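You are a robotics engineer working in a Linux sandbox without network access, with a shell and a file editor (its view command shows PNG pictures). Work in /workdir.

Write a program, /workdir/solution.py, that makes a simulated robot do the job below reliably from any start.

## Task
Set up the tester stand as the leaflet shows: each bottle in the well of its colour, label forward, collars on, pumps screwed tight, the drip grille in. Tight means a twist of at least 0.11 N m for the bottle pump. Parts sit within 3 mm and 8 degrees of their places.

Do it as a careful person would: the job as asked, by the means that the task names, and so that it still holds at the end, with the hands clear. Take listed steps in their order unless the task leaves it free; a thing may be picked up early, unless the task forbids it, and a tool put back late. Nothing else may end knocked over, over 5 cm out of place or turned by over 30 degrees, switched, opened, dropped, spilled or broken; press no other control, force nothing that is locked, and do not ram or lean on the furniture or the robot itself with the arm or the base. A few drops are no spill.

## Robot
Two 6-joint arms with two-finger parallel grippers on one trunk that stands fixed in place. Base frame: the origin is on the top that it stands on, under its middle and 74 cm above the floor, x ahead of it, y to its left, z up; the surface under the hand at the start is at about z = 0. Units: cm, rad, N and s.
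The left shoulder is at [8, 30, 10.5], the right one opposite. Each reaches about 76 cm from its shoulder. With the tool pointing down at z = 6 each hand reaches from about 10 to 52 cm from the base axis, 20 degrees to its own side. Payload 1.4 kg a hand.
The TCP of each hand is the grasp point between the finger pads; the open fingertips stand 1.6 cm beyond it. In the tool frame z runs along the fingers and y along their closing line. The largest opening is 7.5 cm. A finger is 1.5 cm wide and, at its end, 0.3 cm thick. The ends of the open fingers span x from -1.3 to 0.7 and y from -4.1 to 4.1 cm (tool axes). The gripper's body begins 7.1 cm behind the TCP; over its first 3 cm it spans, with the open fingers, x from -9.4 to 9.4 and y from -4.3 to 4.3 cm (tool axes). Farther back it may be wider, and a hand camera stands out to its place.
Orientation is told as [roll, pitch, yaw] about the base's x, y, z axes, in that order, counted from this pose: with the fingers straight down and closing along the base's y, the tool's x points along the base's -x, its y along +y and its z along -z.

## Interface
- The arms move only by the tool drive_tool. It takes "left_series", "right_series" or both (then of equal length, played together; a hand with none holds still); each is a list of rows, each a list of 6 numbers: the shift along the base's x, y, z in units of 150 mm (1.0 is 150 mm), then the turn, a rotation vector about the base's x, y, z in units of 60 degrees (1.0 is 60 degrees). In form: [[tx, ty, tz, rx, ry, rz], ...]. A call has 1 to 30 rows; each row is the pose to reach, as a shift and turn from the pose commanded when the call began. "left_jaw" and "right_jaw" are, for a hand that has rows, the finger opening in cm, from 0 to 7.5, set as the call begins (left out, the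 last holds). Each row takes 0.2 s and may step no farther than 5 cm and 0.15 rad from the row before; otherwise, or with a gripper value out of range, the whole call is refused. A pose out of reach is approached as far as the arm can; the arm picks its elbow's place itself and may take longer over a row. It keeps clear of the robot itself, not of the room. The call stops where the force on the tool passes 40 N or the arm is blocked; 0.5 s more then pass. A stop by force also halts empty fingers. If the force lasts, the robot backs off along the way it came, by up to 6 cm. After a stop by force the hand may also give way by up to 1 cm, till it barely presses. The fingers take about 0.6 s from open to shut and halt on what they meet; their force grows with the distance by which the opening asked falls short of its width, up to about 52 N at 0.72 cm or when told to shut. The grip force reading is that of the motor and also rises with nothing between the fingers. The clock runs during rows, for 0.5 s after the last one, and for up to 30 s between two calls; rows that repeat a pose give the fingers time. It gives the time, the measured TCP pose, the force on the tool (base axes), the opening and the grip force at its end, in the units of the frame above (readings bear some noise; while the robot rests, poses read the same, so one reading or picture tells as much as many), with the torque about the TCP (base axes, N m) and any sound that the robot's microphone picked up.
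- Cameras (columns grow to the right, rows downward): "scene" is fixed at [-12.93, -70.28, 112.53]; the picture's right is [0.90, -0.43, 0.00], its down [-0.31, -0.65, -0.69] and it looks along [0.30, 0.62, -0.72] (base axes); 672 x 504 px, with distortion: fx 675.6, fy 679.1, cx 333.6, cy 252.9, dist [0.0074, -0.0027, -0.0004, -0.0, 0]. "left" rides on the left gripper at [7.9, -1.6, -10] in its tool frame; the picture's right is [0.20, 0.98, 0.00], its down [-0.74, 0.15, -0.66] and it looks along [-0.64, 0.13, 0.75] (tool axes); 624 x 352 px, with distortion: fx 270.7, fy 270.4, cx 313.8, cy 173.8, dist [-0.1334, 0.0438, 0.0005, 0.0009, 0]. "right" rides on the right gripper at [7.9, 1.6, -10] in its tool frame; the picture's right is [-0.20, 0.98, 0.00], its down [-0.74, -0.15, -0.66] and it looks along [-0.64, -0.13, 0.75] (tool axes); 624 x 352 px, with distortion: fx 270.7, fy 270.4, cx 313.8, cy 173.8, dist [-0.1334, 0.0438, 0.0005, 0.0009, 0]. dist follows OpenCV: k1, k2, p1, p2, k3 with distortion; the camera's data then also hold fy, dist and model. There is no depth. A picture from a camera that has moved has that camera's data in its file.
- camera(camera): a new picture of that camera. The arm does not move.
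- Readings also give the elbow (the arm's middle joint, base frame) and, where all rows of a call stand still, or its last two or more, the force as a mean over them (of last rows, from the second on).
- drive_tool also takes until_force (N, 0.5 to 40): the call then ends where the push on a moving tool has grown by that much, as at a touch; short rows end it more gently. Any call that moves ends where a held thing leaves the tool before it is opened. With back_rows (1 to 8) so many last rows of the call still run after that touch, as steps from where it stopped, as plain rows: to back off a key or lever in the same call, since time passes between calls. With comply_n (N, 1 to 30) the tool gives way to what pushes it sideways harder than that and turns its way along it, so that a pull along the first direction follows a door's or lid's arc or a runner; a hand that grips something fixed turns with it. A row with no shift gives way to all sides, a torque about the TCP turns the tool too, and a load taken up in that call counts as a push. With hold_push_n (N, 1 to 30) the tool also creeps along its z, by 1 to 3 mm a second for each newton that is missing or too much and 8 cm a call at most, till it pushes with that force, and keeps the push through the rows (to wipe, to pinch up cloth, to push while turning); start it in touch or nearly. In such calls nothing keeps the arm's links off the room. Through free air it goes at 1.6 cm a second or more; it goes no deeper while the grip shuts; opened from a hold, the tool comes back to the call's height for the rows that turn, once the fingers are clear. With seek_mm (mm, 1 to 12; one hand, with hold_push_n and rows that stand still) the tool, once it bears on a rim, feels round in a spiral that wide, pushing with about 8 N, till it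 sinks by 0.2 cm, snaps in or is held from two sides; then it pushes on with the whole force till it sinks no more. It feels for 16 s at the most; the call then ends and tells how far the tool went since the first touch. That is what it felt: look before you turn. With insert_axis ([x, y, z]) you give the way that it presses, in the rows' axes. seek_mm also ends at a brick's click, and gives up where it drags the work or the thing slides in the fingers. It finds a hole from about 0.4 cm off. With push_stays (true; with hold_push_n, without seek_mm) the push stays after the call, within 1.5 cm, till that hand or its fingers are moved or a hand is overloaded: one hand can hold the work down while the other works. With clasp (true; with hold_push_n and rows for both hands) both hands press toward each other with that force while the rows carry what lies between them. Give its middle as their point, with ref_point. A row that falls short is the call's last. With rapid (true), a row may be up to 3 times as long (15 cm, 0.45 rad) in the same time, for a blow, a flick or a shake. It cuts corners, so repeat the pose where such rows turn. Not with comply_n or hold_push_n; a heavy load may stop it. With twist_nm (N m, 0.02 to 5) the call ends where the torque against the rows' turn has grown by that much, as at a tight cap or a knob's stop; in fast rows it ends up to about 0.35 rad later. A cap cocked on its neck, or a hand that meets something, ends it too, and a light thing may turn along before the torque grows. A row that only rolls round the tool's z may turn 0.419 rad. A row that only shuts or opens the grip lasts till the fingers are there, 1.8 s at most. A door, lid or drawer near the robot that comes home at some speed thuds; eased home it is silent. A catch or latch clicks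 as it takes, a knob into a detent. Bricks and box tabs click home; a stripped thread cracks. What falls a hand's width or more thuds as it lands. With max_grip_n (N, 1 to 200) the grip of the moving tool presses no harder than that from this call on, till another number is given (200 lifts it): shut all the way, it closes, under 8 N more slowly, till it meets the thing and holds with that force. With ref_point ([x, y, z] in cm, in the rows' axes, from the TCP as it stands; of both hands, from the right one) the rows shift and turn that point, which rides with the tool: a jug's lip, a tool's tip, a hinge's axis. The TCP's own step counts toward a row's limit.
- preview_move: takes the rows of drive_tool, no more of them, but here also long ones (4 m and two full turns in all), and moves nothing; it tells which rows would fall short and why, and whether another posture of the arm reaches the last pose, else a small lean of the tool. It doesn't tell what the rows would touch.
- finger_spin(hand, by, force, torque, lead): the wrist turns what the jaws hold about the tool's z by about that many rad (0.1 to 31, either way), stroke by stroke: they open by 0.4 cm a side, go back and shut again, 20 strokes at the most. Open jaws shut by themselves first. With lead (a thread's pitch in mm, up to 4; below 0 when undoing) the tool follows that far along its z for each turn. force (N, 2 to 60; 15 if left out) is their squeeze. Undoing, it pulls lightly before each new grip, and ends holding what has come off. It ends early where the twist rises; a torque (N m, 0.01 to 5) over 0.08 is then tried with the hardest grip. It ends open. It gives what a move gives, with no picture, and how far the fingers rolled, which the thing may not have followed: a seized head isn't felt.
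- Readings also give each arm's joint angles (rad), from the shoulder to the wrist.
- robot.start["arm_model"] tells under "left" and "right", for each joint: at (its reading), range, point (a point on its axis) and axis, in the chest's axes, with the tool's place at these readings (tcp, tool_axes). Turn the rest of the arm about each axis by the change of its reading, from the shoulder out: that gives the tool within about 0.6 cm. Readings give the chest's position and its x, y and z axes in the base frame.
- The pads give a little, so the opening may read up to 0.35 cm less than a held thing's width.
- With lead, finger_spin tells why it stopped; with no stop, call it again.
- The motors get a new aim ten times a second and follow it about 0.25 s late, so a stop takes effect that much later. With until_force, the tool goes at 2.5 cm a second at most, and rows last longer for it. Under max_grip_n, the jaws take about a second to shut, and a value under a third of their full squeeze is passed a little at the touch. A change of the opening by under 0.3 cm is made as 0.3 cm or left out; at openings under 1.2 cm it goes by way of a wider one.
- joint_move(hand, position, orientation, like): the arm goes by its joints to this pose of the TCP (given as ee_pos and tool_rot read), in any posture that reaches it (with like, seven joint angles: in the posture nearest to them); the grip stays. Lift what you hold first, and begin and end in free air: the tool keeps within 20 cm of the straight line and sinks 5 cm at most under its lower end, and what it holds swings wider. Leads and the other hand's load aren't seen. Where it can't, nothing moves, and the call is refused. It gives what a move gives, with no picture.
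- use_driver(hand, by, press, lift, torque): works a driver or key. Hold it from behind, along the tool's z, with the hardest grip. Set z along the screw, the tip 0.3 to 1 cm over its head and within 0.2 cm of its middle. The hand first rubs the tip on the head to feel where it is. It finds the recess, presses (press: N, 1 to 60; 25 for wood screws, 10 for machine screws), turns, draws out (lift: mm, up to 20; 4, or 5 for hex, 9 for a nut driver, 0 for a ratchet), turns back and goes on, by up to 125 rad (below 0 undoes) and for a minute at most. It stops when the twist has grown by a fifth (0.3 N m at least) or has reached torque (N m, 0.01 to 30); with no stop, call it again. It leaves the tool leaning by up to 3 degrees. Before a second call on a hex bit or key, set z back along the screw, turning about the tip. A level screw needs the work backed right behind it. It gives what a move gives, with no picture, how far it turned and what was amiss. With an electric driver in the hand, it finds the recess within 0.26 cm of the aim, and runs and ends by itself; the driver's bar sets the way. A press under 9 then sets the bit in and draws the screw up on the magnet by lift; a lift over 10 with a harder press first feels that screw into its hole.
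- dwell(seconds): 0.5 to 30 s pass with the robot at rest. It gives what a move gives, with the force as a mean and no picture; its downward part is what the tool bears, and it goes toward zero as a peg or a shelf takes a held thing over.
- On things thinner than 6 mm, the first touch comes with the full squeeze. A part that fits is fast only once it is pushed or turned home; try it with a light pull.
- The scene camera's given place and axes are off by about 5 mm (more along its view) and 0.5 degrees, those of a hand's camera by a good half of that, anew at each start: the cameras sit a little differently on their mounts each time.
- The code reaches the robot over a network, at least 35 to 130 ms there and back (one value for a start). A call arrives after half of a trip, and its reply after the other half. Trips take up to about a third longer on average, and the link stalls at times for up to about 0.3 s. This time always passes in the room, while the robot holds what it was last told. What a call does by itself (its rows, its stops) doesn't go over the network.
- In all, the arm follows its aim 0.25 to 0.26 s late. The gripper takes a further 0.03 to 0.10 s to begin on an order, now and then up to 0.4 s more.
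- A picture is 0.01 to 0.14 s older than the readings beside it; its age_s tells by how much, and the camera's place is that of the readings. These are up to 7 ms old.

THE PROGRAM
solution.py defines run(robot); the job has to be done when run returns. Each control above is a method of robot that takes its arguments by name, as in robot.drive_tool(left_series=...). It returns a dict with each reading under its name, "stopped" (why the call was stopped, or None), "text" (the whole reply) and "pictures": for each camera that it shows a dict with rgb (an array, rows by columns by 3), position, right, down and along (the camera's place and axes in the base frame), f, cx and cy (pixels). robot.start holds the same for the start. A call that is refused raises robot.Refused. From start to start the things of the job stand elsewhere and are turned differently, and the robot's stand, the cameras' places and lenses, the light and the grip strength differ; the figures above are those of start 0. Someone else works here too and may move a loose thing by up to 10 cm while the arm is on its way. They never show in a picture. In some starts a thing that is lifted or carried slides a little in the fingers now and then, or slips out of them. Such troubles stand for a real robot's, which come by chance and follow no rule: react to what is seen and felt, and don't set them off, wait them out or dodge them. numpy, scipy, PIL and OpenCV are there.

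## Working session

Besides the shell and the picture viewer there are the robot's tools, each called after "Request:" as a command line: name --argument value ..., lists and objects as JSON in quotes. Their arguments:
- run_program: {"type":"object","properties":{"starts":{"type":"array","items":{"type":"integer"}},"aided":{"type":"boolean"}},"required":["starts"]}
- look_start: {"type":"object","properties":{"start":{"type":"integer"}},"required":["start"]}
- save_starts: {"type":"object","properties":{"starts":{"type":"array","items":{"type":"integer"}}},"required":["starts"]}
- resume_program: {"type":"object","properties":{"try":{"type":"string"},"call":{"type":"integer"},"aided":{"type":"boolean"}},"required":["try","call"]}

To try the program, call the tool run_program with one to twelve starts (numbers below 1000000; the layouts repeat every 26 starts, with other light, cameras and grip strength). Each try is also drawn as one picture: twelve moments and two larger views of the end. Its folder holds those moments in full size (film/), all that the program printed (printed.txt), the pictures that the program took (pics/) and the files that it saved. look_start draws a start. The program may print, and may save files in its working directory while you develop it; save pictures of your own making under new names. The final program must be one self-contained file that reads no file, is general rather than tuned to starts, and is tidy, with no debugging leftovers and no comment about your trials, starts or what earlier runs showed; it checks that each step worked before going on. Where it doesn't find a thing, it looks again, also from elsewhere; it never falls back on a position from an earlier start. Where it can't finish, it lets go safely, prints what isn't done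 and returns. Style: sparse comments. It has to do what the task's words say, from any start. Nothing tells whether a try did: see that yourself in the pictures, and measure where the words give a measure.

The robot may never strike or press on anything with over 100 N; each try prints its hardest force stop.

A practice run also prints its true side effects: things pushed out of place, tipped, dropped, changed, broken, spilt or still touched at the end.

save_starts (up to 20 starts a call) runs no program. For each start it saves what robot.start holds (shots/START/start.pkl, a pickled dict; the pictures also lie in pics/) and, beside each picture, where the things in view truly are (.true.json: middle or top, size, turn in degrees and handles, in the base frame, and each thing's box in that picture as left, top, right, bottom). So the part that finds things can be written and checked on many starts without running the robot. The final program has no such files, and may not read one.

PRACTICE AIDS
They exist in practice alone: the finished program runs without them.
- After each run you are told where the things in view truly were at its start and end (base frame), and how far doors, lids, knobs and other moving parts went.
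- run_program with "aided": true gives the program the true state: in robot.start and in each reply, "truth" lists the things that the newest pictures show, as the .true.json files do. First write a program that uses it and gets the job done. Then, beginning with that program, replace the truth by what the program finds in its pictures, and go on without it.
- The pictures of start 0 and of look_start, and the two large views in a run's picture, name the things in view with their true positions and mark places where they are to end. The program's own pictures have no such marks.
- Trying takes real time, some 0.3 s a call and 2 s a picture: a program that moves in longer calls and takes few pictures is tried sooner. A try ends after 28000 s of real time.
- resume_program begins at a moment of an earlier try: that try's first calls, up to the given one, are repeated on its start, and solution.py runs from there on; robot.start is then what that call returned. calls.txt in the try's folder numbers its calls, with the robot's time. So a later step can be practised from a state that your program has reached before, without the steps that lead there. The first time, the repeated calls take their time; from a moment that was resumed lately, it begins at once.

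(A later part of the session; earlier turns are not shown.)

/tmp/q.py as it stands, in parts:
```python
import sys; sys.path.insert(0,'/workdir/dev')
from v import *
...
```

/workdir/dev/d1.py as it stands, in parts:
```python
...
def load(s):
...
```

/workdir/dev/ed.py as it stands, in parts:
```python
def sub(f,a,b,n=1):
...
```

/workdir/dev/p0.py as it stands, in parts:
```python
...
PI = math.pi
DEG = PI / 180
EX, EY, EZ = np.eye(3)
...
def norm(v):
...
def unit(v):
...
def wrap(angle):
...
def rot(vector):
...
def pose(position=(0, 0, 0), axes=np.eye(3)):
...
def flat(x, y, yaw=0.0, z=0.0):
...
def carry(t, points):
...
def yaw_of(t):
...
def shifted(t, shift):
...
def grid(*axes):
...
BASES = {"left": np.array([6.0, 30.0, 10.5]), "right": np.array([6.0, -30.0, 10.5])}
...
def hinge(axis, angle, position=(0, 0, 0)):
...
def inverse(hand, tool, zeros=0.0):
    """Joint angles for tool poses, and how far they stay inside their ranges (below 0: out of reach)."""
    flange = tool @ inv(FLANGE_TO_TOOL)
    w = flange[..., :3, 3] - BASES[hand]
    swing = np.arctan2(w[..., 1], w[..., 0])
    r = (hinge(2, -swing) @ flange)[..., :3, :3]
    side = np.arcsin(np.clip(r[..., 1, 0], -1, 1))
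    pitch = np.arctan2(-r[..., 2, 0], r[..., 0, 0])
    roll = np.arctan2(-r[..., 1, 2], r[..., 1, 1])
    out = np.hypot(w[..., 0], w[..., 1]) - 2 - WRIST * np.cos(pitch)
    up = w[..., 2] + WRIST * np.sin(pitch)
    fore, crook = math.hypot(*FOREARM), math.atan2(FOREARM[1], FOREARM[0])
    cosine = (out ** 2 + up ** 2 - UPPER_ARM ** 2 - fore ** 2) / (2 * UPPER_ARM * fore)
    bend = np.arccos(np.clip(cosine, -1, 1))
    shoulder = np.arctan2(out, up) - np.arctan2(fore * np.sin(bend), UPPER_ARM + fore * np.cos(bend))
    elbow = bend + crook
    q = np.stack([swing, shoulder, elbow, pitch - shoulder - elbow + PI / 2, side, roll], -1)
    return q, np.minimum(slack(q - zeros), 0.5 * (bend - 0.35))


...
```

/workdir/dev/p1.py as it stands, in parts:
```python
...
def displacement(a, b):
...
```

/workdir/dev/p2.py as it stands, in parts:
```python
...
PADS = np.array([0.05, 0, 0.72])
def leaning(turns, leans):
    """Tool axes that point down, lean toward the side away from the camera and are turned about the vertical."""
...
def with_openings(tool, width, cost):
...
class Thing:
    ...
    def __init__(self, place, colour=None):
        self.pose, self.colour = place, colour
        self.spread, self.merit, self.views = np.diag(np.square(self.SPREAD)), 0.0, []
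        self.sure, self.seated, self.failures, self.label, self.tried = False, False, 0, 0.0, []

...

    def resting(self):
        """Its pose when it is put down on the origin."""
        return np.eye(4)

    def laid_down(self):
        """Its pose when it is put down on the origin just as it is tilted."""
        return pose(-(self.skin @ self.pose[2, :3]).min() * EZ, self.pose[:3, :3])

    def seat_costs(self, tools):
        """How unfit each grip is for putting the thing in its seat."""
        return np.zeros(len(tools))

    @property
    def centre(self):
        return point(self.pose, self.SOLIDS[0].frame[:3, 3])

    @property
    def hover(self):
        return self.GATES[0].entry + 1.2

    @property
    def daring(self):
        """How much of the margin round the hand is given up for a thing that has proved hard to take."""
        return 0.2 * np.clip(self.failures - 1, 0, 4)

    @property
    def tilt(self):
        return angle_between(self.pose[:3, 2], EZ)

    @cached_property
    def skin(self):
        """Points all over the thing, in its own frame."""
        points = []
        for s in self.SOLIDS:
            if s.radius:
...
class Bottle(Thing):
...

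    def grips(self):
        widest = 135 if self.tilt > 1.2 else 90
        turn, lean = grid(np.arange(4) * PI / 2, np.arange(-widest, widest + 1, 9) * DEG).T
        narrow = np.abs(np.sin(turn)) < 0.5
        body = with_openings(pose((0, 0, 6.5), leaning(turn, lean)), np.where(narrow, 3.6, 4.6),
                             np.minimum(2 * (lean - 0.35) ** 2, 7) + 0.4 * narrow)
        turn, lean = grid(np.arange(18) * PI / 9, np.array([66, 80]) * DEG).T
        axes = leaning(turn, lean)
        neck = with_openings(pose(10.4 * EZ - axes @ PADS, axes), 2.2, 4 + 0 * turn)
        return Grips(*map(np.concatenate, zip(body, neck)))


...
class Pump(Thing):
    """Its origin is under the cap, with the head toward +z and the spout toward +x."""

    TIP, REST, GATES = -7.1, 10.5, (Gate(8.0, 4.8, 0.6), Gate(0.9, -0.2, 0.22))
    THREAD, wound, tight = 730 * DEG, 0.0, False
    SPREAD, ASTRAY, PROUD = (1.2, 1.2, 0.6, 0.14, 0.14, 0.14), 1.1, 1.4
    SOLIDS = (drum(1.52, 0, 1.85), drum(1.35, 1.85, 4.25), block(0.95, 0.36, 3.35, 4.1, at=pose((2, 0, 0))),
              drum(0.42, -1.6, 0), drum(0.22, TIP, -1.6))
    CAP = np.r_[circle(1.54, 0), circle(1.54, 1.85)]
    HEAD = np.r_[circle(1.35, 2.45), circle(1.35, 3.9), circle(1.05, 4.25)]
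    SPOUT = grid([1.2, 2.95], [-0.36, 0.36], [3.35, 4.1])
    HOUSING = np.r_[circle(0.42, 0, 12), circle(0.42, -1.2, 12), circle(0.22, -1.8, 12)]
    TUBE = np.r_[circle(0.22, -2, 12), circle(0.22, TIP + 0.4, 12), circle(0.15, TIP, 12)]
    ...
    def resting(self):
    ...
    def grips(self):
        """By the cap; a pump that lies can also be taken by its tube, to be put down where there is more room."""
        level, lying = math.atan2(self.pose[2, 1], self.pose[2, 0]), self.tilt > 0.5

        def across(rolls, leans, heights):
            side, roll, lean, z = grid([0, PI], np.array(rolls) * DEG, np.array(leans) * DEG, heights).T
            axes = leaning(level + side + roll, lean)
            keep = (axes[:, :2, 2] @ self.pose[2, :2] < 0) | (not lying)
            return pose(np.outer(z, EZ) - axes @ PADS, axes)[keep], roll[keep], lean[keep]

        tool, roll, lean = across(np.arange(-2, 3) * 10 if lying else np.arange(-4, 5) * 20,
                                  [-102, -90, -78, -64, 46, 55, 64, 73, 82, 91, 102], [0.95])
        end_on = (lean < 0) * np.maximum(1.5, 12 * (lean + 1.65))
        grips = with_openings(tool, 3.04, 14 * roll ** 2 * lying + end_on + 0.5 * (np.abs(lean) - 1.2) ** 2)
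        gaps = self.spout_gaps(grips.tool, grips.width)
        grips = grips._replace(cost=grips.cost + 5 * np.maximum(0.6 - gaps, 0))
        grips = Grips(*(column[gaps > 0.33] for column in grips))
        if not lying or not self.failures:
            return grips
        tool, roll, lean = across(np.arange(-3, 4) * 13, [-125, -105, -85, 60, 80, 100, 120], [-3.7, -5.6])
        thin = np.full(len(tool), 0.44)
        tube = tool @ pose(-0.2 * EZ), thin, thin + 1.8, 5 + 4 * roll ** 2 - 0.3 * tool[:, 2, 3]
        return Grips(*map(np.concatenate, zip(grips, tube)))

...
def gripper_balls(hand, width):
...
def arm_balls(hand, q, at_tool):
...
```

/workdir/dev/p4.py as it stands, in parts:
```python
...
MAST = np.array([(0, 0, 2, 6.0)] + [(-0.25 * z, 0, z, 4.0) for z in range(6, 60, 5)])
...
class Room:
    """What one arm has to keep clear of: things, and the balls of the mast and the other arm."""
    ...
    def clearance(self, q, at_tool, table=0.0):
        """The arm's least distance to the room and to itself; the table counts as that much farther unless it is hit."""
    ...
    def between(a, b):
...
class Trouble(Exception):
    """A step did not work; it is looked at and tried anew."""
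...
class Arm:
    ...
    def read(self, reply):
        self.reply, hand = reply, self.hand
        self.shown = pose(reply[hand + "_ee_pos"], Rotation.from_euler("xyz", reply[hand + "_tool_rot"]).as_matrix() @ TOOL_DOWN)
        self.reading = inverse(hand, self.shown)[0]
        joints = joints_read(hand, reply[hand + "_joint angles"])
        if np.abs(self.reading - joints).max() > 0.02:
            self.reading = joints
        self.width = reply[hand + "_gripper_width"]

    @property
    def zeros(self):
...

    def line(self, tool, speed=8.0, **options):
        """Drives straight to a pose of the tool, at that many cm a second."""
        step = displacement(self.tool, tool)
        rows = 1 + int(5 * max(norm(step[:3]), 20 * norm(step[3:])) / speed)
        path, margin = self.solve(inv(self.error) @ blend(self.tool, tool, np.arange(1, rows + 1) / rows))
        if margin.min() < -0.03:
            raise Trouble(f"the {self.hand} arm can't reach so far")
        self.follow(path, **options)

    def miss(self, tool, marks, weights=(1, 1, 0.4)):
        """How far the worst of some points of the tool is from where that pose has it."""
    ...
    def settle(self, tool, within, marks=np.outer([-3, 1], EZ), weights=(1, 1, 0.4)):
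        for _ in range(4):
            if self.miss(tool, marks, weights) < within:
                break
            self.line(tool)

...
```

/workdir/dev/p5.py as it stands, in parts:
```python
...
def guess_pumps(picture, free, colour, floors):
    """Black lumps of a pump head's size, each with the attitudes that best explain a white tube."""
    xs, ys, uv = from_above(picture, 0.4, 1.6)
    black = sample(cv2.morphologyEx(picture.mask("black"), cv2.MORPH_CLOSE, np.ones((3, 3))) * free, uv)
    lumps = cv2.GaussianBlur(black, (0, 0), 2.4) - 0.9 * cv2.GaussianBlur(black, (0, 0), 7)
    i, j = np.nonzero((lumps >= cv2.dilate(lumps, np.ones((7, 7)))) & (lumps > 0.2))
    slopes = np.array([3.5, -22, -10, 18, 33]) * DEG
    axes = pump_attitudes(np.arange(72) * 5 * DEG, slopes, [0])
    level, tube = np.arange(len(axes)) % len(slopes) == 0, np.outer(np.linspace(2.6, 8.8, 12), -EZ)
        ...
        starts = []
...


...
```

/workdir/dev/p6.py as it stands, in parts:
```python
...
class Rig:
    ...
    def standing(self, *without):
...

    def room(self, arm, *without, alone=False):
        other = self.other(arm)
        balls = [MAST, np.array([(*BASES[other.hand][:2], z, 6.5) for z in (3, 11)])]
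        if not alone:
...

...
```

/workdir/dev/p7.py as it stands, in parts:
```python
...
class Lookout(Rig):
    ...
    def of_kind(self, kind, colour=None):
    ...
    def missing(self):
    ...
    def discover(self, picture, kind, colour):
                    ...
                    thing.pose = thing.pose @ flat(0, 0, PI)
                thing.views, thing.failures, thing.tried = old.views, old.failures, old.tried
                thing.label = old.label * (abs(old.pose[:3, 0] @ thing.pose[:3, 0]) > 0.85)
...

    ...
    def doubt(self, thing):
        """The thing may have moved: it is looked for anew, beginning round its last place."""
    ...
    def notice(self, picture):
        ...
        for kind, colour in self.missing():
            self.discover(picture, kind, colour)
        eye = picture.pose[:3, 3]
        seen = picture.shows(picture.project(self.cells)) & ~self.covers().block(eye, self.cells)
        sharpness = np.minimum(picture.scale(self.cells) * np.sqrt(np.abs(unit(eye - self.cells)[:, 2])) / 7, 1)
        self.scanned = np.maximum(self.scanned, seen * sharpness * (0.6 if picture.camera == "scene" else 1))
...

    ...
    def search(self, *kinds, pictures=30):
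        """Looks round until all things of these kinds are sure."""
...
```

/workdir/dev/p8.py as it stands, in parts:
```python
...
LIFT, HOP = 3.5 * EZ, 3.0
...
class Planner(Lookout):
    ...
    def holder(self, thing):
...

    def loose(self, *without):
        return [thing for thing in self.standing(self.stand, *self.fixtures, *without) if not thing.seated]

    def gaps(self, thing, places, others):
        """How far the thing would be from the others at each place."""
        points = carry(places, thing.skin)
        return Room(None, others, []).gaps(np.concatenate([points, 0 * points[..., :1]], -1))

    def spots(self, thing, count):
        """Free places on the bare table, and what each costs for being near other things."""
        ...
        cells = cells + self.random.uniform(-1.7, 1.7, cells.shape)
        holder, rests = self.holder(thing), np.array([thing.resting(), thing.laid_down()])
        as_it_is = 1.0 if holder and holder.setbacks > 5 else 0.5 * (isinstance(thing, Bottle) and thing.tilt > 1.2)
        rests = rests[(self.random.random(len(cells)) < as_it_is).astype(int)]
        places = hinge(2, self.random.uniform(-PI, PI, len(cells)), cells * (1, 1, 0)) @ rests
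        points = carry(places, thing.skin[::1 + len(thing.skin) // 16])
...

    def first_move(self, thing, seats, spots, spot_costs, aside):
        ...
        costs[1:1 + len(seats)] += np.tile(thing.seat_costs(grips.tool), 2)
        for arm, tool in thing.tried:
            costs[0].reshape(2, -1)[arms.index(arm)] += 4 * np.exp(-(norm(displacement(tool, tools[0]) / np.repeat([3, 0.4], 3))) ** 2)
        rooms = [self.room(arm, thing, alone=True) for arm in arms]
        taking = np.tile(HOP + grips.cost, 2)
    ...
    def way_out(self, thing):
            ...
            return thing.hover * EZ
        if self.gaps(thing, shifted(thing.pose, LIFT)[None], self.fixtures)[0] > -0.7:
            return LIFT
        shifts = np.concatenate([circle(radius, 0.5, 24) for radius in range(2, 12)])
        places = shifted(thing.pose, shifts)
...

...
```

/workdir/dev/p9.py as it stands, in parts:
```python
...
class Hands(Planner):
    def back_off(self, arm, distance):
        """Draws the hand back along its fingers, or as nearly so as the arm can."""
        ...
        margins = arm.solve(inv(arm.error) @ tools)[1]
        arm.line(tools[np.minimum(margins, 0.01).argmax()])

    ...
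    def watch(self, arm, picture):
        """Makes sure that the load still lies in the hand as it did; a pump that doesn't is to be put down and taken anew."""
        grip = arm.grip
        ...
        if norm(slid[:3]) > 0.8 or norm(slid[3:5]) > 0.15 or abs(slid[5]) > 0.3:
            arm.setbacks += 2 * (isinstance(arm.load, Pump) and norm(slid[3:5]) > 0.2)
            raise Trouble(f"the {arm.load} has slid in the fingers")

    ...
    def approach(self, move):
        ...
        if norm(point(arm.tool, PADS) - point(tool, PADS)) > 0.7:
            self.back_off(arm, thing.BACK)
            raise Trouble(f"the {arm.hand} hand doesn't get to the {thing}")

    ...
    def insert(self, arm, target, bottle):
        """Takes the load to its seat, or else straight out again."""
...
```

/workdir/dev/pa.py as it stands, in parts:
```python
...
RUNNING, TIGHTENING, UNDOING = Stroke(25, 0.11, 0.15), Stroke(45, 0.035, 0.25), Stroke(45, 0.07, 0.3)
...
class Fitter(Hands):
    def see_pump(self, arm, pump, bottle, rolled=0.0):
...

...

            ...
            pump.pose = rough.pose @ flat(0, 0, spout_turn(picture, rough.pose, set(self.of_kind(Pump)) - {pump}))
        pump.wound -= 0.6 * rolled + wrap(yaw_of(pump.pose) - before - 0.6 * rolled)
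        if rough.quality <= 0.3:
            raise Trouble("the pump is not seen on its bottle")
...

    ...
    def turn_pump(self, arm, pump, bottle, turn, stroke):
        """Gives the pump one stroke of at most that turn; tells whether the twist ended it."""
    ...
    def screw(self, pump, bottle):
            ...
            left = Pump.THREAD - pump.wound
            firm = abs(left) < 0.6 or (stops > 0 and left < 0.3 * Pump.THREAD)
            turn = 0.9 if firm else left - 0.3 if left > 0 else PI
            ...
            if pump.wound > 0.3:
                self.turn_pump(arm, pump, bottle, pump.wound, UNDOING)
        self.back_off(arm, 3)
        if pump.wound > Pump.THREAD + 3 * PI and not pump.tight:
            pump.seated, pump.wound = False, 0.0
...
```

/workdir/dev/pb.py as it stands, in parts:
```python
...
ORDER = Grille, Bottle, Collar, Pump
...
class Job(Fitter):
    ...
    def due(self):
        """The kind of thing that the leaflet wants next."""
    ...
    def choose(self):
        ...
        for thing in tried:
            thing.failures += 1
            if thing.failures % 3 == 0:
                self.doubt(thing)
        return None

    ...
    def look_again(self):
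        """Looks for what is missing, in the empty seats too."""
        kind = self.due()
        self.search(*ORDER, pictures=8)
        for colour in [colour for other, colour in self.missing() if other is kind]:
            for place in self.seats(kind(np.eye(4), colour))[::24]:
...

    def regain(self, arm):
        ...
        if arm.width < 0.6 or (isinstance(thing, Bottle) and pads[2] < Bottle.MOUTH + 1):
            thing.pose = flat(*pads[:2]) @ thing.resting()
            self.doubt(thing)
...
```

```bash
cd /workdir/dev; cat ed.py; cat st.py; cat q.py; cat e7.py | head -60; cat > /tmp/c1.py <<'E'
import sys; sys.path.insert(0,'/workdir/dev')
from lib import *
import pickle,re
pv=pickle.load(open('/workdir/runs/021_start12/pv.pkl','rb'))
for name,tools,text in pv:
    m=re.findall(r'[Rr]ow (\d+)',text)
    print(name, m[:3], text[:260].replace('\n',' | '))
E
python /tmp/c1.py | cut -c1-330 | head -12; cat e9.py
```

```text
def sub(f,a,b,n=1):
    s=open(f).read(); assert a in s,(f,a); open(f,'w').write(s.replace(a,b) if n==0 else s.replace(a,b,n))
def between(f,a,b,new):
    s=open(f).read(); i=s.index(a); j=s.index(b,i) if b else len(s); open(f,'w').write(s[:i]+new+s[j:])
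from v import *
class Fake:
    def __init__(s,start): s.start=pickle.load(open('/workdir/shots/%d/start.pkl'%(start%26),'rb')); s.n=0
def state(run,n):
    d,L=runlog(run); r=Job(Fake(int(run.split('start')[1]))); D=pickle.load(open(d+'/s0.pkl','rb'))
    r.calibration.__dict__.update(D['cal']); r.cells,r.scanned,r.bare=D['cells'],D['scanned'],D['bare']
    for h,b in D['blanks'].items(): r.blanks[h]=Picture.__new__(Picture); r.blanks[h].__dict__.update(b)
    l=[l for l in L['pics'] if l['n']<=n][-1]; r.calibration.x=l['x']; th=things(l); r.stand,r.fixtures,r.things=th[0],th[1:4]+[Cartons(th[0].pose@Cartons.BESIDE_STAND)],[t for t in th[4:] if not isinstance(t,Cartons)]; r.stand.colours=D['things'][0][1]['colours']
    for t in r.things: t.label=1; t.tight=t.seated
    c=[c for c in L['calls'] if c[0]<=n and c[1]=='drive_tool'][-1]
    for h,a in r.arms.items():
        a.read(c[3])
        if h in l['grip']: a.grip=a.seized=l['grip'][h]; a.load=min(r.things,key=lambda t:norm((t.pose-a.tool@a.grip)[:3,3]))
    return r,d,L,l
def desc(m): return m and '%s %s cost %.1f lean %.0f open %.1f %s'%(m.thing,m.arm.hand,m.cost,math.asin(np.clip(-m.grip[2,0],-1,1))/DEG,m.opening,'FINAL' if m.final else 'spot %s'%m.target[:2,3].round())
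def why(r,t):
    g=t.grips(); print(t,'at',point(inv(r.stand.pose),t.centre).round(1),'axis',(inv(r.stand.pose)@t.pose)[:3,2].round(2),'spout',(inv(r.stand.pose)@t.pose)[:3,0].round(2),len(g.cost),'grips')
    for a in r.arms.values():
        q,c=reach(a,t,t.pose@g.tool,r.way_out(t)); ok=np.flatnonzero(np.isfinite(c)); room=r.room(a,t,alone=True); room.ground=r.level(t)
        G=np.array([[room.clearance(q[s,k][None],gripper_balls(a.hand,g.opening[k]),.75)[0] for s in range(3)] for k in ok]).reshape(-1,3)
        print(' ',a.hand,len(ok),'reachable;',(G.min(1)>.1).sum() if len(ok) else 0,'free')
        for k in np.argsort(-G.min(1))[:3] if len(ok) else ():
            s=G[k].argmin(); B=arm_balls(a.hand,q[s,ok[k]],gripper_balls(a.hand,g.opening[ok[k]])); W=[(Room(a.hand,[o],[]).gaps(B[None])[0],str(o)) for o in r.standing(t)]
            print('    lean %.0f open %.1f'%(math.asin(np.clip(-g.tool[ok[k],2,0],-1,1))/DEG,g.opening[ok[k]]),G[k].round(2),[(round(x,2),o) for x,o in sorted(W)[:2]])
if __name__=='__main__':
    r,d,L,l=state(sys.argv[1],int(sys.argv[2]))
    for t in r.loose():
        if t.sure and isinstance(t,r.due()): why(r,t); t0=time.time(); print('  ->',desc(r.move_for(t)),'%.1fs'%(time.time()-t0))
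import sys; sys.path.insert(0,'/workdir/dev')
from st import *
r,d,L,l=state(sys.argv[1],int(sys.argv[2])); print(r.due().__name__, 'stand',r.stand.pose[:2,3].round(1),yaw_of(r.stand.pose)/DEG)
for t in r.loose():
    if isinstance(t,r.due()):
        print(t,t.centre.round(1),t.sure,'%.1f'%t.merit,'tilt %.0f'%(t.tilt/DEG))
        if t.sure: why(r,t); print('   ->',desc(r.move_for(t)))
import sys as _sys, io as _io
_run=run
def run(robot):
    out=_sys.stdout; _sys.stdout=buf=_io.StringIO(); t0=_time.time(); c0=_time.process_time(); p=Proxy(robot)
    try: _run(p)
    except Exception: print('CRASH',_tb.format_exc()[-900:])
    _sys.stdout=out; s=buf.getvalue(); open('out.txt','w').write(s)
    print(s.strip().split('\n')[-1][:200],'troubles',s.count('TROUBLE'),'crash',s.count('CRASH'),'t %d wall %d cpu %d'%(p.t,_time.time()-t0,_time.process_time()-c0))
    dump()
other ['14', '14'] left hand would fall short: row 14, 15, 16, 17, 18, 19, 20, 21, 22, 23, 24, 25 (row 14: the arm would meet the robot's body; short by 0.5 cm and 0.0 rad; no clear posture reaches the last pose from here)
other ['7', '7'] left hand would fall short: row 7, 8, 9, 10, 11, 12, 13, 14, 15, 16, 17, 18, 19, 20, 21, 22, 23, 24, 25 (row 7: the arm would meet the robot's body; short by 0.4 cm and 0.0 rad; no clear posture reaches the last pose from here)
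other ['8', '8'] left hand would fall short: row 8, 9, 10, 11, 12, 13, 14, 15, 16, 17, 18, 19, 20, 21, 22, 23, 24, 25 (row 8: the arm would meet the robot's body; short by 0.9 cm and 0.0 rad; no clear posture reaches the last pose from here)
other ['3', '3'] left hand would fall short: row 3, 16, 17, 18, 19, 20, 21, 22, 23, 24, 25 (row 3: the arm can't take that pose from this posture; short by 0.8 cm and 0.017 rad; no clear posture reaches the last pose from here)
mast ['18', '18'] left hand would fall short: row 18, 19, 20, 21, 22, 23, 24, 25 (row 18: the arm would meet the robot's body; short by 0.9 cm and 0.0 rad; no clear posture reaches the last pose from here)
mast ['14', '14'] left hand would fall short: row 14, 15, 16, 17, 18, 19, 20, 21, 22, 23, 24, 25 (row 14: the arm would meet the robot's body; short by 0.6 cm and 0.0 rad; no clear posture reaches the last pose from here)
mast ['19', '19'] left hand would fall short: row 19, 20, 21, 22, 23, 24, 25 (row 19: the arm would meet the robot's body; short by 0.5 cm and 0.0 rad; no clear posture reaches the last pose from here)
mast ['12', '12'] left hand would fall short: row 12, 13, 14, 15, 16, 17, 18, 19, 20, 21, 22, 23, 24, 25 (row 12: the arm would meet the robot's body; short by 0.5 cm and 0.0 rad; no clear posture reaches the last pose from here)
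own ['15', '15'] left hand would fall short: row 15, 16, 17, 18, 19, 20, 21, 22, 23, 24, 25 (row 15: the arm would meet the robot's body; short by 0.8 cm and 0.0 rad; no clear posture reaches the last pose from here)
own ['2', '2'] left hand would fall short: row 2, 3, 18, 19, 20, 21, 22, 23, 24, 25 (row 2: joint 4 at its end (1 is at the shoulder); short by 2.2 cm and 0.087 rad; no clear posture reaches the last pose from here; it does with the tool turned by [0.454, 0.0, -0.262] rad ab
own ['16', '16'] left hand would fall short: row 16, 17, 18, 19, 20, 21, 22, 23, 24, 25 (row 16: the arm would meet the robot's body; short by 1.0 cm and 0.0 rad; no clear posture reaches the last pose from here)
own ['14', '14'] left hand would fall short: row 14, 15, 16, 17, 18, 19, 20, 21, 22, 23, 24, 25 (row 14: the arm would meet the robot's body; short by 0.5 cm and 0.0 rad; no clear posture reaches the last pose from here)
import pickle as _pk
def run(robot):
    cal=Calibration({}); out=[]
    R=Arm(robot,'right',cal); R.glide([R.solve(hinge(2,-.8,BASES['right']*(1,1,0))@pose((25,0,21),leaning([0],[.3])[0]))[0]])
    A=Arm(robot,'left',cal); 
    def test(a,tools):
        rows=displacement(a.shown,tools)/np.repeat([15,PI/3],3)
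        o=robot.preview_move(**{a.hand+'_series':rows.tolist()}); return o
    for name,a,c,az,lean,turn,z in (('other',A,BASES['right'],.8,40,-1.9,1.5),('other',A,BASES['right'],1.5,30,-1.5,1.5),('other',A,BASES['right'],1.5,40,-1.5,6.5),('other',A,BASES['right'],.5,30,-1.3,6.5),
        ('mast',A,np.zeros(3),0,0,-1.2,1.5),('mast',A,np.zeros(3),.8,0,-1.5,1.5),('mast',A,np.zeros(3),0,20,-1.3,6.5),('mast',A,np.zeros(3),0,0,-2.6,1.5),
        ('own',A,BASES['left'],0,-20,0,1.5),('own',A,BASES['left'],0,-30,0,1.5),('own',A,BASES['left'],0,-20,1.5,1.5),('own',A,BASES['left'],0,0,1.57,1.5),('own',A,BASES['left'],0,0,0,1.5)):
        rs=np.arange(20,4,-.75); T=pose(c*(1,1,0)+np.c_[rs*np.cos(az),rs*np.sin(az),z+0*rs],leaning([turn],[lean*DEG])[0])
        T=np.r_[blend(a.shown,shifted(T[0],10*EZ),[.33,.66,1]),T]
        o=test(a,T); q,m=a.solve(T[3:]); out.append((name,T,o['text']))
        print(name,az,lean,turn,z,'my reach to r',rs[m>0].min() if (m>0).any() else None,o['text'][:420].replace('\n',' | '))
    print([k for k in o if k!='text'])
    _pk.dump(out,open('pv.pkl','wb'))
```

```bash
cd /workdir/dev; cat > /tmp/c1.py <<'E'
import sys; sys.path.insert(0,'/workdir/dev')
from lib import *
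import pickle,re
pv=pickle.load(open('/workdir/runs/021_start12/pv.pkl','rb'))
first=[14,7,8,16,18,14,19,12,15,18,16,14,10]
for (name,tools,text),k in zip(pv,first):
    T=tools[k-2:k]   # last good, first bad
    q,m=inverse('left',T)
    B=arm_balls('left',q,gripper_balls('left',7.5))
    c={'other':BASES['right'],'mast':np.zeros(3),'own':BASES['left']}[name]
    out=[]
    for b in B:
        r=norm(b[:,:2]-c[:2])-b[:,3]
        low=(b[:,2]-b[:,3]<(14 if name!='mast' else 60))
        if name=='own': low[:13]=False
        i=np.flatnonzero(low)[r[low].argmin()]
        out.append('r %.1f z %.1f ball %d'%(r[i],b[i,2],i))
    room=Room('left',[],[MAST,np.array([(*BASES['right'][:2],z,6.5) for z in (3,11)])])
    print(name,k,T[1,:3,3].round(1),out,room.clearance(q,gripper_balls('left',7.5),5).round(1),m.round(2), re.findall(r'row %d: [^;]*;[^;]*'%k,text))
E
python /tmp/c1.py
```

```text
other 14 [ 14.7 -21.    1.5] ['r 9.8 z 10.1 ball 39', 'r 9.1 z 10.1 ball 39'] [-0.1 -0.1] [0.48 0.47] ["row 14: the arm would meet the robot's body; short by 0.5 cm and 0.0 rad"]
other 7 [  7.3 -12.3   1.5] ['r 14.0 z 12.7 ball 73', 'r 13.2 z 12.7 ball 73'] [-1.7 -1.9] [0.67 0.65] ["row 7: the arm would meet the robot's body; short by 0.4 cm and 0.0 rad"]
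other 8 [  7.2 -13.    6.5] ['r 15.6 z 15.1 ball 39', 'r 14.9 z 15.1 ball 39'] [0.3 0.2] [0.7  0.68] ["row 8: the arm would meet the robot's body; short by 0.9 cm and 0.0 rad"]
other 16 [ 15.7 -24.7   6.5] ['r 5.3 z 14.8 ball 39', 'r 4.6 z 14.8 ball 39'] [-0.6 -1.3] [0.15 0.13] []
mast 18 [9.5 0.  1.5] ['r 4.9 z 7.5 ball 42', 'r 4.2 z 7.5 ball 42'] [-0.1 -0.8] [0.6 0.6] ["row 18: the arm would meet the robot's body; short by 0.9 cm and 0.0 rad"]
mast 14 [8.7 9.  1.5] ['r 4.3 z 7.5 ball 39', 'r 3.6 z 7.5 ball 39'] [-0.1 -0.2] [0.67 0.67] ["row 14: the arm would meet the robot's body; short by 0.6 cm and 0.0 rad"]
mast 19 [8.8 0.  6.5] ['r 3.1 z 12.2 ball 42', 'r 2.3 z 12.2 ball 42'] [ 0.4 -0.3] [0.74 0.74] ["row 19: the arm would meet the robot's body; short by 0.5 cm and 0.0 rad"]
mast 12 [14.   0.   1.5] ['r 5.0 z 9.9 ball 73', 'r 4.3 z 9.9 ball 73'] [-0.1 -0.1] [0.62 0.63] ["row 12: the arm would meet the robot's body; short by 0.5 cm and 0.0 rad"]
own 15 [17.8 30.   1.5] ['r 6.3 z 14.7 ball 88', 'r 5.6 z 14.7 ball 88'] [-0.6 -1.2] [0.46 0.46] ["row 15: the arm would meet the robot's body; short by 0.8 cm and 0.0 rad"]
own 18 [15.5 30.   1.5] ['r 6.4 z 15.2 ball 88', 'r 5.7 z 15.2 ball 88'] [-0.3 -1. ] [0.39 0.39] []
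own 16 [17.  30.   1.5] ['r 6.3 z 7.0 ball 72', 'r 5.6 z 7.0 ball 72'] [-1.  -1.7] [0.46 0.44] ["row 16: the arm would meet the robot's body; short by 1.0 cm and 0.0 rad"]
own 14 [18.5 30.   1.5] ['r 7.1 z 7.5 ball 72', 'r 6.4 z 7.5 ball 72'] [-0.2 -0.9] [0.43 0.42] ["row 14: the arm would meet the robot's body; short by 0.5 cm and 0.0 rad"]
own 10 [21.5 30.   1.5] ['r 5.8 z 12.4 ball 88', 'r 5.1 z 12.4 ball 88'] [-1.5 -2.2] [0.64 0.61] ["row 10: the arm would meet the robot's body; short by 1.0 cm and 0.0 rad"]
```

```bash
cd /workdir/dev; cat > /tmp/c1.py <<'E'
import sys; sys.path.insert(0,'/workdir/dev')
from lib import *
import pickle,re
pv=pickle.load(open('/workdir/runs/021_start12/pv.pkl','rb'))
first=[14,7,8,16,18,14,19,12,15,18,16,14,10]
qr=inverse('right',hinge(2,-.8,BASES['right']*(1,1,0))@pose((25,0,21),leaning([0],[.3])[0]))[0]
RB=arm_balls('right',qr,gripper_balls('right',7.5))
for (name,tools,text),k in list(zip(pv,first))[:8]:
    T=tools[k-2:k]   # last good, first bad
    q,m=inverse('left',T)
    B=arm_balls('left',q,gripper_balls('left',7.5))
    out=[]
    for nm,G in (('mast',MAST),('base',np.array([(*BASES['right'][:2],z,6.5) for z in (3,11)])),('arm',RB[:13])):
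        D=cdist(B[1][:,:3],G[:,:3])-G[:,3]-B[1][:,3:]; i,j=np.unravel_index(D.argmin(),D.shape)
        out.append('%s %.1f (ball %d at %s)'%(nm,D.min(),i,B[1][i,:3].round()))
    print(name,k,T[1,:3,3].round(1),*out)
E
python /tmp/c1.py; ls /workdir/start0/pics
```

```text
other 14 [ 14.7 -21.    1.5] mast 10.5 (ball 3 at [11.  9. 33.]) base 2.7 (ball 39 at [ 10. -20.  10.]) arm 6.5 (ball 73 at [ 12. -21.  13.])
other 7 [  7.3 -12.3   1.5] mast -1.4 (ball 88 at [5. 0. 7.]) base 6.8 (ball 73 at [  5. -15.  13.]) arm 8.3 (ball 9 at [  7. -14.  22.])
other 8 [  7.2 -13.    6.5] mast 0.6 (ball 88 at [5. 0. 9.]) base 8.9 (ball 39 at [  2. -14.  15.]) arm 10.6 (ball 9 at [  7. -11.  27.])
other 16 [ 15.7 -24.7   6.5] mast 7.3 (ball 3 at [10.  5. 30.]) base -1.2 (ball 35 at [ 12. -27.  13.]) arm 1.1 (ball 39 at [ 12. -28.  15.])
mast 18 [9.5 0.  1.5] mast -0.7 (ball 30 at [ 5. -1.  3.]) base 10.7 (ball 9 at [ 12. -11.  18.]) arm 12.2 (ball 9 at [ 12. -11.  18.])
mast 14 [8.7 9.  1.5] mast 0.1 (ball 39 at [4. 2. 7.]) base 18.3 (ball 9 at [10. -2. 18.]) arm 20.3 (ball 9 at [10. -2. 18.])
mast 19 [8.8 0.  6.5] mast -0.2 (ball 15 at [ 5. -1.  5.]) base 17.4 (ball 73 at [ 7. -5. 17.]) arm 16.8 (ball 9 at [ 9. -5. 26.])
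mast 12 [14.   0.   1.5] mast 1.0 (ball 39 at [6. 1. 8.]) base 12.1 (ball 9 at [11. -9. 18.]) arm 13.7 (ball 9 at [11. -9. 18.])
000_left.json
000_left.png
000_right.json
000_right.png
000_scene.json
000_scene.png
```

View /workdir/start0/pics/000_scene.png

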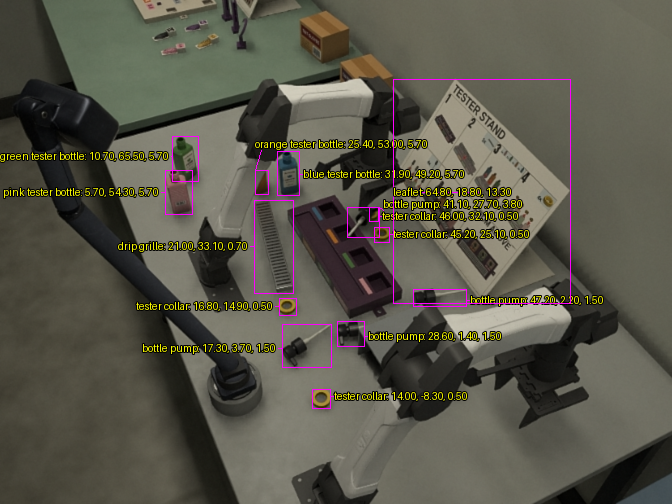

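```bash
cd /workdir/dev; mkdir -p bak20; cp p*.py bak20/; cat > /tmp/e.py <<'E'
from ed import *
# reach margin
sub('p0.py',"0.5 * (bend - 0.35))","0.3 * (bend - 0.08) - np.maximum(cosine - 1, 0))")
# things
sub('p2.py',"self.sure, self.seated, self.failures, self.label, self.tried = False, False, 0, 0.0, []",
"self.sure, self.seated, self.label = False, False, 0.0\n        self.failures, self.stuck, self.tried = 0, 0, []")
sub('p2.py','''    def resting(self):
        """Its pose when it is put down on the origin."""
        return np.eye(4)
''','''    def rests(self):
        """The poses in which it may be put down on the origin."""
        return np.eye(4)[None]
''')
sub('p2.py','''for a thing that has proved hard to take."""
        return 0.2 * np.clip(self.failures - 1, 0, 4)''','''for a thing that no grip was found for."""
        return 0.2 * min(self.stuck, 4)''')
sub('p2.py','''    def grips(self):
        widest = 135''','''    def rests(self):
        return np.array([np.eye(4), self.laid_down()][:1 + (self.tilt > 1.2)])

    def grips(self):
        widest = 135''')
sub('p2.py','''        turn, lean = grid(np.arange(18) * PI / 9, np.array([66, 80]) * DEG).T
        axes = leaning(turn, lean)
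        neck = with_openings(pose(10.4 * EZ - axes @ PADS, axes), 2.2, 4 + 0 * turn)
''','''        turn, lean = grid(np.arange(18) * PI / 9, np.array([66, 80, 86]) * DEG).T
        axes, farthest = leaning(turn, lean), lean > 83 * DEG
        tool = pose(np.outer(10.4 + 0.2 * farthest, EZ) - axes @ PADS, axes) @ pose(np.outer(-0.23 * farthest, EZ))
        neck = with_openings(tool, 2.2, 4 + 3 * farthest)
''')
between('p2.py','''    def resting(self):
        roll''','''        def across''','''    @property
    def lying(self):
        return abs(self.pose[2, 2]) < 0.88

    def rests(self):
        rolls = [math.atan2(self.pose[2, 1], self.pose[2, 0])] if self.lying else [-PI / 2, PI / 2]
        axes = rot(-93 * DEG * EY) @ rot(np.outer(-np.clip(rolls, -1.75, 1.75), EZ))
        return pose(1.55 * EZ + axes @ (0, 0, 1.4) * (1, 1, 0), axes)

    def grips(self):
        """By the cap; unless it is upright, a pump can also be taken by its tube, to be put down where there is more room."""
        lying = self.lying
        level = math.atan2(self.pose[2, 1], self.pose[2, 0]) * (lying or self.tilt < 0.5)

''')
sub('p2.py','''        if not lying or not self.failures:
            return grips
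        tool, roll, lean = across(np.arange(-3, 4) * 13, [-125, -105, -85, 60, 80, 100, 120], [-3.7, -5.6])
''','''        if self.tilt < 0.5 or (lying and not self.failures):
            return grips
        leans = [-125, -105, -85, 60, 80, 100, 120] if lying else [-135, -120, 105, 120, 135]
        tool, roll, lean = across(np.arange(-3, 4) * 13 if lying else np.arange(-4, 5) * 20, leans, [-3.7, -5.6])
''')
sub('p2.py','''THREAD, wound, tight = 730 * DEG, 0.0, False''','''THREAD, wound, tight, begun_anew = 730 * DEG, 0.0, False, False''')
# guesses
sub('p5.py',"np.array([3.5, -22, -10, 18, 33])","np.array([3.5, -22, -10, 18, 33, 60, 90])")
# base keep-out
sub('p6.py',"z, 6.5) for z in (3, 11)])]","z, 7.5) for z in (3, 11)])]")
# line
sub('p4.py','''    def line(self, tool, speed=8.0, **options):
        """Drives straight to a pose of the tool, at that many cm a second."""''','''    def line(self, tool, speed=8.0, exact=True, **options):
        """Drives straight to a pose of the tool, at that many cm a second; unless exact, joints may stop at their ends."""''')
sub('p4.py',"        if margin.min() < -0.03:","        if exact and margin.min() < -0.03:")
sub('p9.py',"arm.line(tools[np.minimum(margins, 0.01).argmax()])","arm.line(tools[np.minimum(margins, 0.01).argmax()], exact=False)")
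sub('p4.py','''        self.width = reply[hand + "_gripper_width"]
''','''        self.width, self.force = reply[hand + "_gripper_width"], norm(reply[hand + "_contact_force"])
''')
sub('p4.py',"            if self.miss(tool, marks, weights) < within:","            if self.miss(tool, marks, weights) < within or self.force > 22:")
# planner
sub('p8.py','''        holder, rests = self.holder(thing), np.array([thing.resting(), thing.laid_down()])
        as_it_is = 1.0 if holder and holder.setbacks > 5 else 0.5 * (isinstance(thing, Bottle) and thing.tilt > 1.2)
        rests = rests[(self.random.random(len(cells)) < as_it_is).astype(int)]
''','''        holder = self.holder(thing)
        rests = self.random.choice(thing.laid_down()[None] if holder and holder.setbacks > 5 else thing.rests(), len(cells))
''')
sub('p8.py','''        for arm, tool in thing.tried:
            costs[0].reshape(2, -1)[arms.index(arm)] += 4 * np.exp(-(norm(displacement(tool, tools[0]) / np.repeat([3, 0.4], 3))) ** 2)
''','''        repeats = np.zeros((2, count))
        for arm, tool in thing.tried:
            repeats[arms.index(arm)] += np.exp(-norm(displacement(tool, tools[0]) / np.repeat([3, 0.4], 3)) ** 2)
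        costs[0] += np.where(repeats < 2.3, 4 * repeats, np.inf).ravel()
''')
sub('p8.py','''        if self.gaps(thing, shifted(thing.pose, LIFT)[None], self.fixtures)[0] > -0.7:
            return LIFT
''','''        inward = min(((base - thing.centre) * (1, 1, 0) for base in BASES.values()), key=norm)
        lift = LIFT + unit(inward) * np.clip(0.2 * (norm(inward) - 60), 0, 1.2)
        if self.gaps(thing, shifted(thing.pose, lift)[None], self.fixtures)[0] > -0.7:
            return lift
''')
sub('p9.py','''            self.back_off(arm, thing.BACK)
            raise Trouble(f"the {arm.hand} hand doesn't''','''            thing.tried += 2 * [(arm, tool)]
            self.back_off(arm, thing.BACK)
            raise Trouble(f"the {arm.hand} hand doesn't''')
sub('p9.py','''        """Makes sure that the load still lies in the hand as it did; a pump that doesn't is to be put down and taken anew."""''',
'''        """Makes sure that the load still lies in the hand as it did; one that has slid badly is to be put down and taken anew."""''')
sub('p9.py','''            arm.setbacks += 2 * (isinstance(arm.load, Pump) and norm(slid[3:5]) > 0.2)
''','''            arm.setbacks += 2 * (norm(slid[3:5]) > 0.2 if isinstance(arm.load, Pump) else norm(slid[:3]) > 1.5)
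''')
# screw
sub('pa.py','''        pump.wound -= 0.6 * rolled + wrap(yaw_of(pump.pose) - before - 0.6 * rolled)
''','''        surplus = wrap(yaw_of(pump.pose) - before - 0.92 * rolled)
        pump.wound -= 0.92 * rolled + surplus * (abs(surplus) < 0.7)
''')
sub('pa.py',"(stops > 0 and left < 0.3 * Pump.THREAD)","(stops > 0 and (left < 0.3 * Pump.THREAD or pump.begun_anew))")
sub('pa.py','''                self.turn_pump(arm, pump, bottle, pump.wound, UNDOING)
''','''                self.turn_pump(arm, pump, bottle, pump.wound, UNDOING)
            pump.begun_anew = True
''')
# job
sub('pb.py','''            thing.failures += 1
            if thing.failures % 3 == 0:
                self.doubt(thing)
        return None''','''            thing.failures, thing.stuck = thing.failures + 1, thing.stuck + 1
            if thing.stuck % 3 == 0:
                thing.tried = []
                self.doubt(thing)
        return None''')
sub('pb.py',"flat(*pads[:2]) @ thing.resting()","flat(*pads[:2]) @ thing.rests()[0]")
sub('pb.py','''        """Looks for what is missing, in the empty seats too."""
        kind = self.due()
        self.search(*ORDER, pictures=8)
''','''        """Looks for what is missing, in the empty seats too; where no picture is clear, the likeliest find is taken for it."""
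        kind = self.due()
        for thing in self.things:
            thing.merit *= 1 if thing.sure else 0.4
        self.search(*ORDER, pictures=8)
        for thing in sorted(self.of_kind(kind), key=lambda thing: -thing.merit):
            thing.sure = thing.sure or (thing.merit > 2.5 and (kind, thing.colour) in self.missing())
''')
sub('p7.py',"thing.views, thing.failures, thing.tried = old.views, old.failures, old.tried","thing.views, thing.failures, thing.stuck, thing.tried = old.views, old.failures, old.stuck, old.tried")
sub('p7.py','''            self.discover(picture, kind, colour)
        eye =''','''            self.discover(picture, kind, colour)
        certain = [t for t in self.loose() if t.sure]
        self.things = [t for t in self.things if t.sure or self.gaps(t, t.pose[None], certain)[0] > -1]
        eye =''')
mv='''    def loose(self, *without):
        return [thing for thing in self.standing(self.stand, *self.fixtures, *without) if not thing.seated]

    def gaps(self, thing, places, others):
        """How far the thing would be from the others at each place."""
        points = carry(places, thing.skin)
        return Room(None, others, []).gaps(np.concatenate([points, 0 * points[..., :1]], -1))

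'''
sub('p8.py',mv,'')
sub('p6.py','    def room(self, arm',mv+'    def room(self, arm')
E
python /tmp/e.py; grep -n "resting()" p*.py dv.py; cat p1.py | sed -n 1,330p | awk '/^class Edges/,/^class Fit/'
```

```text
p8.py:61:        holder, rests = self.holder(thing), np.array([thing.resting(), thing.laid_down()])
pb.py:153:            thing.pose = flat(*pads[:2]) @ thing.resting()
class Edges:
    """Points on a shape's edges as one camera sees them, with the paint on their inner side."""

    def __init__(self, picture, view):
        self.picture, self.view = picture, view
        self.eye = inv(view)[:3, 3]
        self.parts = []

    def pixels(self, points):
        return self.picture.lens(np.asarray(points, float) @ self.view[:3, :3].T + self.view[:3, 3])

    def hull(self, cloud):
        cloud = np.asarray(cloud, float)
        local = carry(self.view, cloud)
        xy = local[:, :2] / np.maximum(local[:, 2:], 0.5)
        return cloud[cv2.convexHull((300 * xy).astype(np.float32), returnPoints=False)[:, 0]]

    def within(self, corners, uv, margin=0.0):
        ends = self.pixels(corners)
        along = unit(np.roll(ends, -1, 0) - ends)
        offset = uv[:, None] - ends
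        depth = along[:, 0] * offset[..., 1] - along[:, 1] * offset[..., 0]
        return (depth >= -margin).all(1)

    def outline(self, cloud, paint, spacing=0.4, behind=(), inside=(), hole=False, keep=None, weight=1.0):
        """The outline of a convex piece, where the pieces in behind don't cover it."""
        corners = self.hull(cloud)
        sides = np.roll(corners, -1, 0) - corners
        ends = np.cumsum(norm(sides))
        at = np.arange(0.5 * spacing, ends[-1], spacing)
        k = np.searchsorted(ends, at)
        along = unit(sides[k])
        points = corners[k] + sides[k] - along * (ends[k] - at)[:, None]
        uv = self.pixels(points)
        tangent = unit(self.pixels(points + 0.05 * along) - uv)
        normals = np.c_[tangent[:, 1], -tangent[:, 0]] * (-1 if hole else 1)
        good = np.ones(len(points), bool) if keep is None else keep(points)
        for other in behind:
            good &= ~self.within(self.hull(other), uv, 1.0)
        for other in inside:
            good &= self.within(self.hull(other), uv)
        self.parts.append((paint, points[good], normals[good], weight))

    def line(self, start, end, inner, paint, spacing=0.4, weight=1.0):
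        """A straight edge; inner is any point on its painted side."""
        start, end = np.asarray(start, float), np.asarray(end, float)
        count = max(1, round(norm(end - start) / spacing))
        points = start + (end - start) * ((np.arange(count) + 0.5) / count)[:, None]
        uv = self.pixels(points)
        tangent = unit(self.pixels(points + 0.05 * unit(end - start)) - uv)
        normals = np.c_[tangent[:, 1], -tangent[:, 0]]
        side = np.sign(np.sum(normals * (uv - self.pixels(points + 0.05 * unit(inner - points))), 1))
        self.parts.append((paint, points, normals * side[:, None], weight))

    def rectangles(self, centres, x, y, paint):
        """Level rectangles with half sizes x and y."""
        marks = np.r_[grid([-x, x], [-0.6 * y, 0, 0.6 * y], [0]), grid([0], [-y, y], [0])]
        outward = np.tile(np.r_[np.repeat([-EX, EX], 3, 0), [-EY, EY]], (len(centres), 1))
        points = (centres[:, None] + marks).reshape(-1, 3)
        uv = self.pixels(points)
        tangent = unit(self.pixels(points + 0.05 * np.cross(outward, EZ)) - uv)
        normals = np.c_[tangent[:, 1], -tangent[:, 0]]
        normals *= np.sign(np.sum(normals * (self.pixels(points + 0.05 * outward) - uv), 1))[:, None]
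        for ends in (False, True):
            pick = (outward[:, 1] != 0) == ends
            self.parts.append((paint, points[pick], normals[pick], 2.0 if ends else 0.5))

    def include(self, draw, place, weight, visible):
        """The edges of another shape that stands at that place, as far as visible(eye, points) lets them through."""
        other = Edges(self.picture, self.view @ place)
        draw(other)
        for paint, points, normals, own in other.parts:
            good = visible(self.eye, carry(place, points))
            self.parts.append((paint, carry(place, points)[good], normals[good], own * weight))

    def search(self, reach, covers=None):
        """Looks across each edge for where it is in the picture: points, normals, pixels, weights."""
        t = np.arange(-reach - 2, reach + 2.01, 0.5)
        found, self.expected, self.total = [], 0.0, 0.0
        for paint, points, normals, weight in self.parts:
            self.total += weight * len(points)
            uv = self.pixels(points)
            good = self.picture.shows(uv + 2 * normals) & self.picture.shows(uv - 2 * normals)
            if covers and good.any():
                good &= ~covers.block(self.picture.pose[:3, 3], carry(self.picture.pose @ self.view, points))
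            if not good.any():
                continue
            points, normals, uv = points[good], normals[good], uv[good]
            self.expected += weight * len(points)
            line = uv[:, None] + normals[:, None] * t[:, None]
            rgb, member = sample(self.picture.rgb, line), sample(self.picture.mask(paint), line)
            clear = self.picture.shows(line)
            slope = norm(rgb[:, 2:] - rgb[:, :-2])
            change = np.clip(member[:, :-8] - member[:, 8:], 0, 1) * (clear[:, :-8] & clear[:, 8:])
            peak = (slope[:, 3:-3] >= slope[:, 2:-4]) & (slope[:, 3:-3] >= slope[:, 4:-2])
            score = peak * change * np.sqrt(slope[:, 3:-3]) * np.exp(-0.5 * (t[4:-4] / reach) ** 2)
            k, row = score.argmax(1), np.arange(len(uv))
            before, top, after = slope[row, k + 2], slope[row, k + 3], slope[row, k + 4]
            fine = 0.25 * (after - before) / np.maximum(2 * top - before - after, 1e-6)
            sure = np.clip(2.5 * change[row, k] - 0.25, 0, 1) * np.clip(top / 0.05, 0, 1) * peak[row, k]
            found.append((points, normals, uv + normals * (t[k + 4] + np.clip(fine, -0.5, 0.5))[:, None],
                          sure * weight))
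        return [np.concatenate(column) for column in zip(*found)]


def displaced(t, d):
    """The pose shifted, and turned about its own origin, in the base's axes."""
    return pose(t[:3, 3] + d[:3], rot(d[3:]) @ t[:3, :3])


def displacement(a, b):
    turn = rotvec(b[..., :3, :3] @ np.swapaxes(a[..., :3, :3], -1, -2))
    return np.concatenate([b[..., :3, 3] - a[..., :3, 3], turn], -1)


class Fit:Traceback (most recent call last):
  File "/tmp/e.py", line 1, in <module>
    from ed import *
ModuleNotFoundError: No module named 'ed'
```

```bash
cd /workdir/dev; cat v.py; cat > /tmp/f.py <<'E'
import sys,glob,pickle,numpy as np
F=[]
for d in sorted(glob.glob('/workdir/runs/020_*')):
    L=pickle.load(open(d+'/log.pkl','rb'))
    for c in L['calls']:
        if c[1]=='drive_tool':
            h='left' if 'left_series' in c[2] else 'right'
            F.append(np.linalg.norm(c[3][h+'_contact_force']))
F=np.array(F); print(len(F),np.percentile(F,[50,75,90,97,99,99.7]).round(1),(F>22).mean())
E
python /tmp/f.py
```

```text
from lib import *
import sys
def runlog(run):
    d=glob.glob('/workdir/runs/%s'%run)[0]; L=pickle.load(open(d+'/log.pkl','rb')); cams=[c[0] for c in L['calls'] if c[1]=='camera']
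    for l in L['pics']: l['k']=cams.index(l['n']); l['total']=len(cams)
    return d,L
def getpic(d,l):
    F=sorted((f for f in glob.glob(d+'/pics/*_*.png')),key=lambda f:int(f.split('/')[-1].split('_')[0])); f=F[len(F)-l['total']+l['k']:]
    p=Picture(loadpic(f[0][:-4]),l['cam']); p.pose=l['pose']; p.tool=l['tool']; p.q=l['q']; p.width=l['width']; p.hidden=np.unpackbits(l['hidden']).reshape(p.hidden.shape).astype(np.float32); return p
def things(l):
    L=[]
    for k,c,T,sure,seated,m in l['things']:
        t=globals()[k](T,c); t.sure,t.seated,t.merit=sure,seated,m; L.append(t)
    return L
def show(d,l,k=1.0):
    p=getpic(d,l); im=(255*np.clip(p.rgb*.62,0,1)**.8).astype(np.uint8); im[p.hidden>.5,2]=np.minimum(im[p.hidden>.5,2],230)+25; im=cv2.resize(im,None,fx=k,fy=k,interpolation=cv2.INTER_CUBIC)
    for t in things(l):
        if hasattr(t,'draw') and (p.project(t.centre)>-300).all():
            try: overlay(p,t.draw,t.pose,im,k,(-.5+.5/k,)*2,(255,0,0) if t.sure else (0,255,255))
            except Exception as e: pass
    if p.camera!='scene': im=im[::-1,::-1].copy()
    cv2.putText(im,'%d %s'%(l['n'],'S' if l['stand'] else ''),(3,14),0,.5,(255,255,0)); return im
if __name__=='__main__':
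    d,L=runlog(sys.argv[1]); k=float(sys.argv[2]); N=[int(x) for x in sys.argv[3:]]
    save(tile([show(d,min(L['pics'],key=lambda l:abs(l['n']-n)),k) for n in N],max(1,int(2.6/k))))
7453 [ 1.5  2.4  3.2  4.   4.8 10. ] 0.0005366966322286328
```

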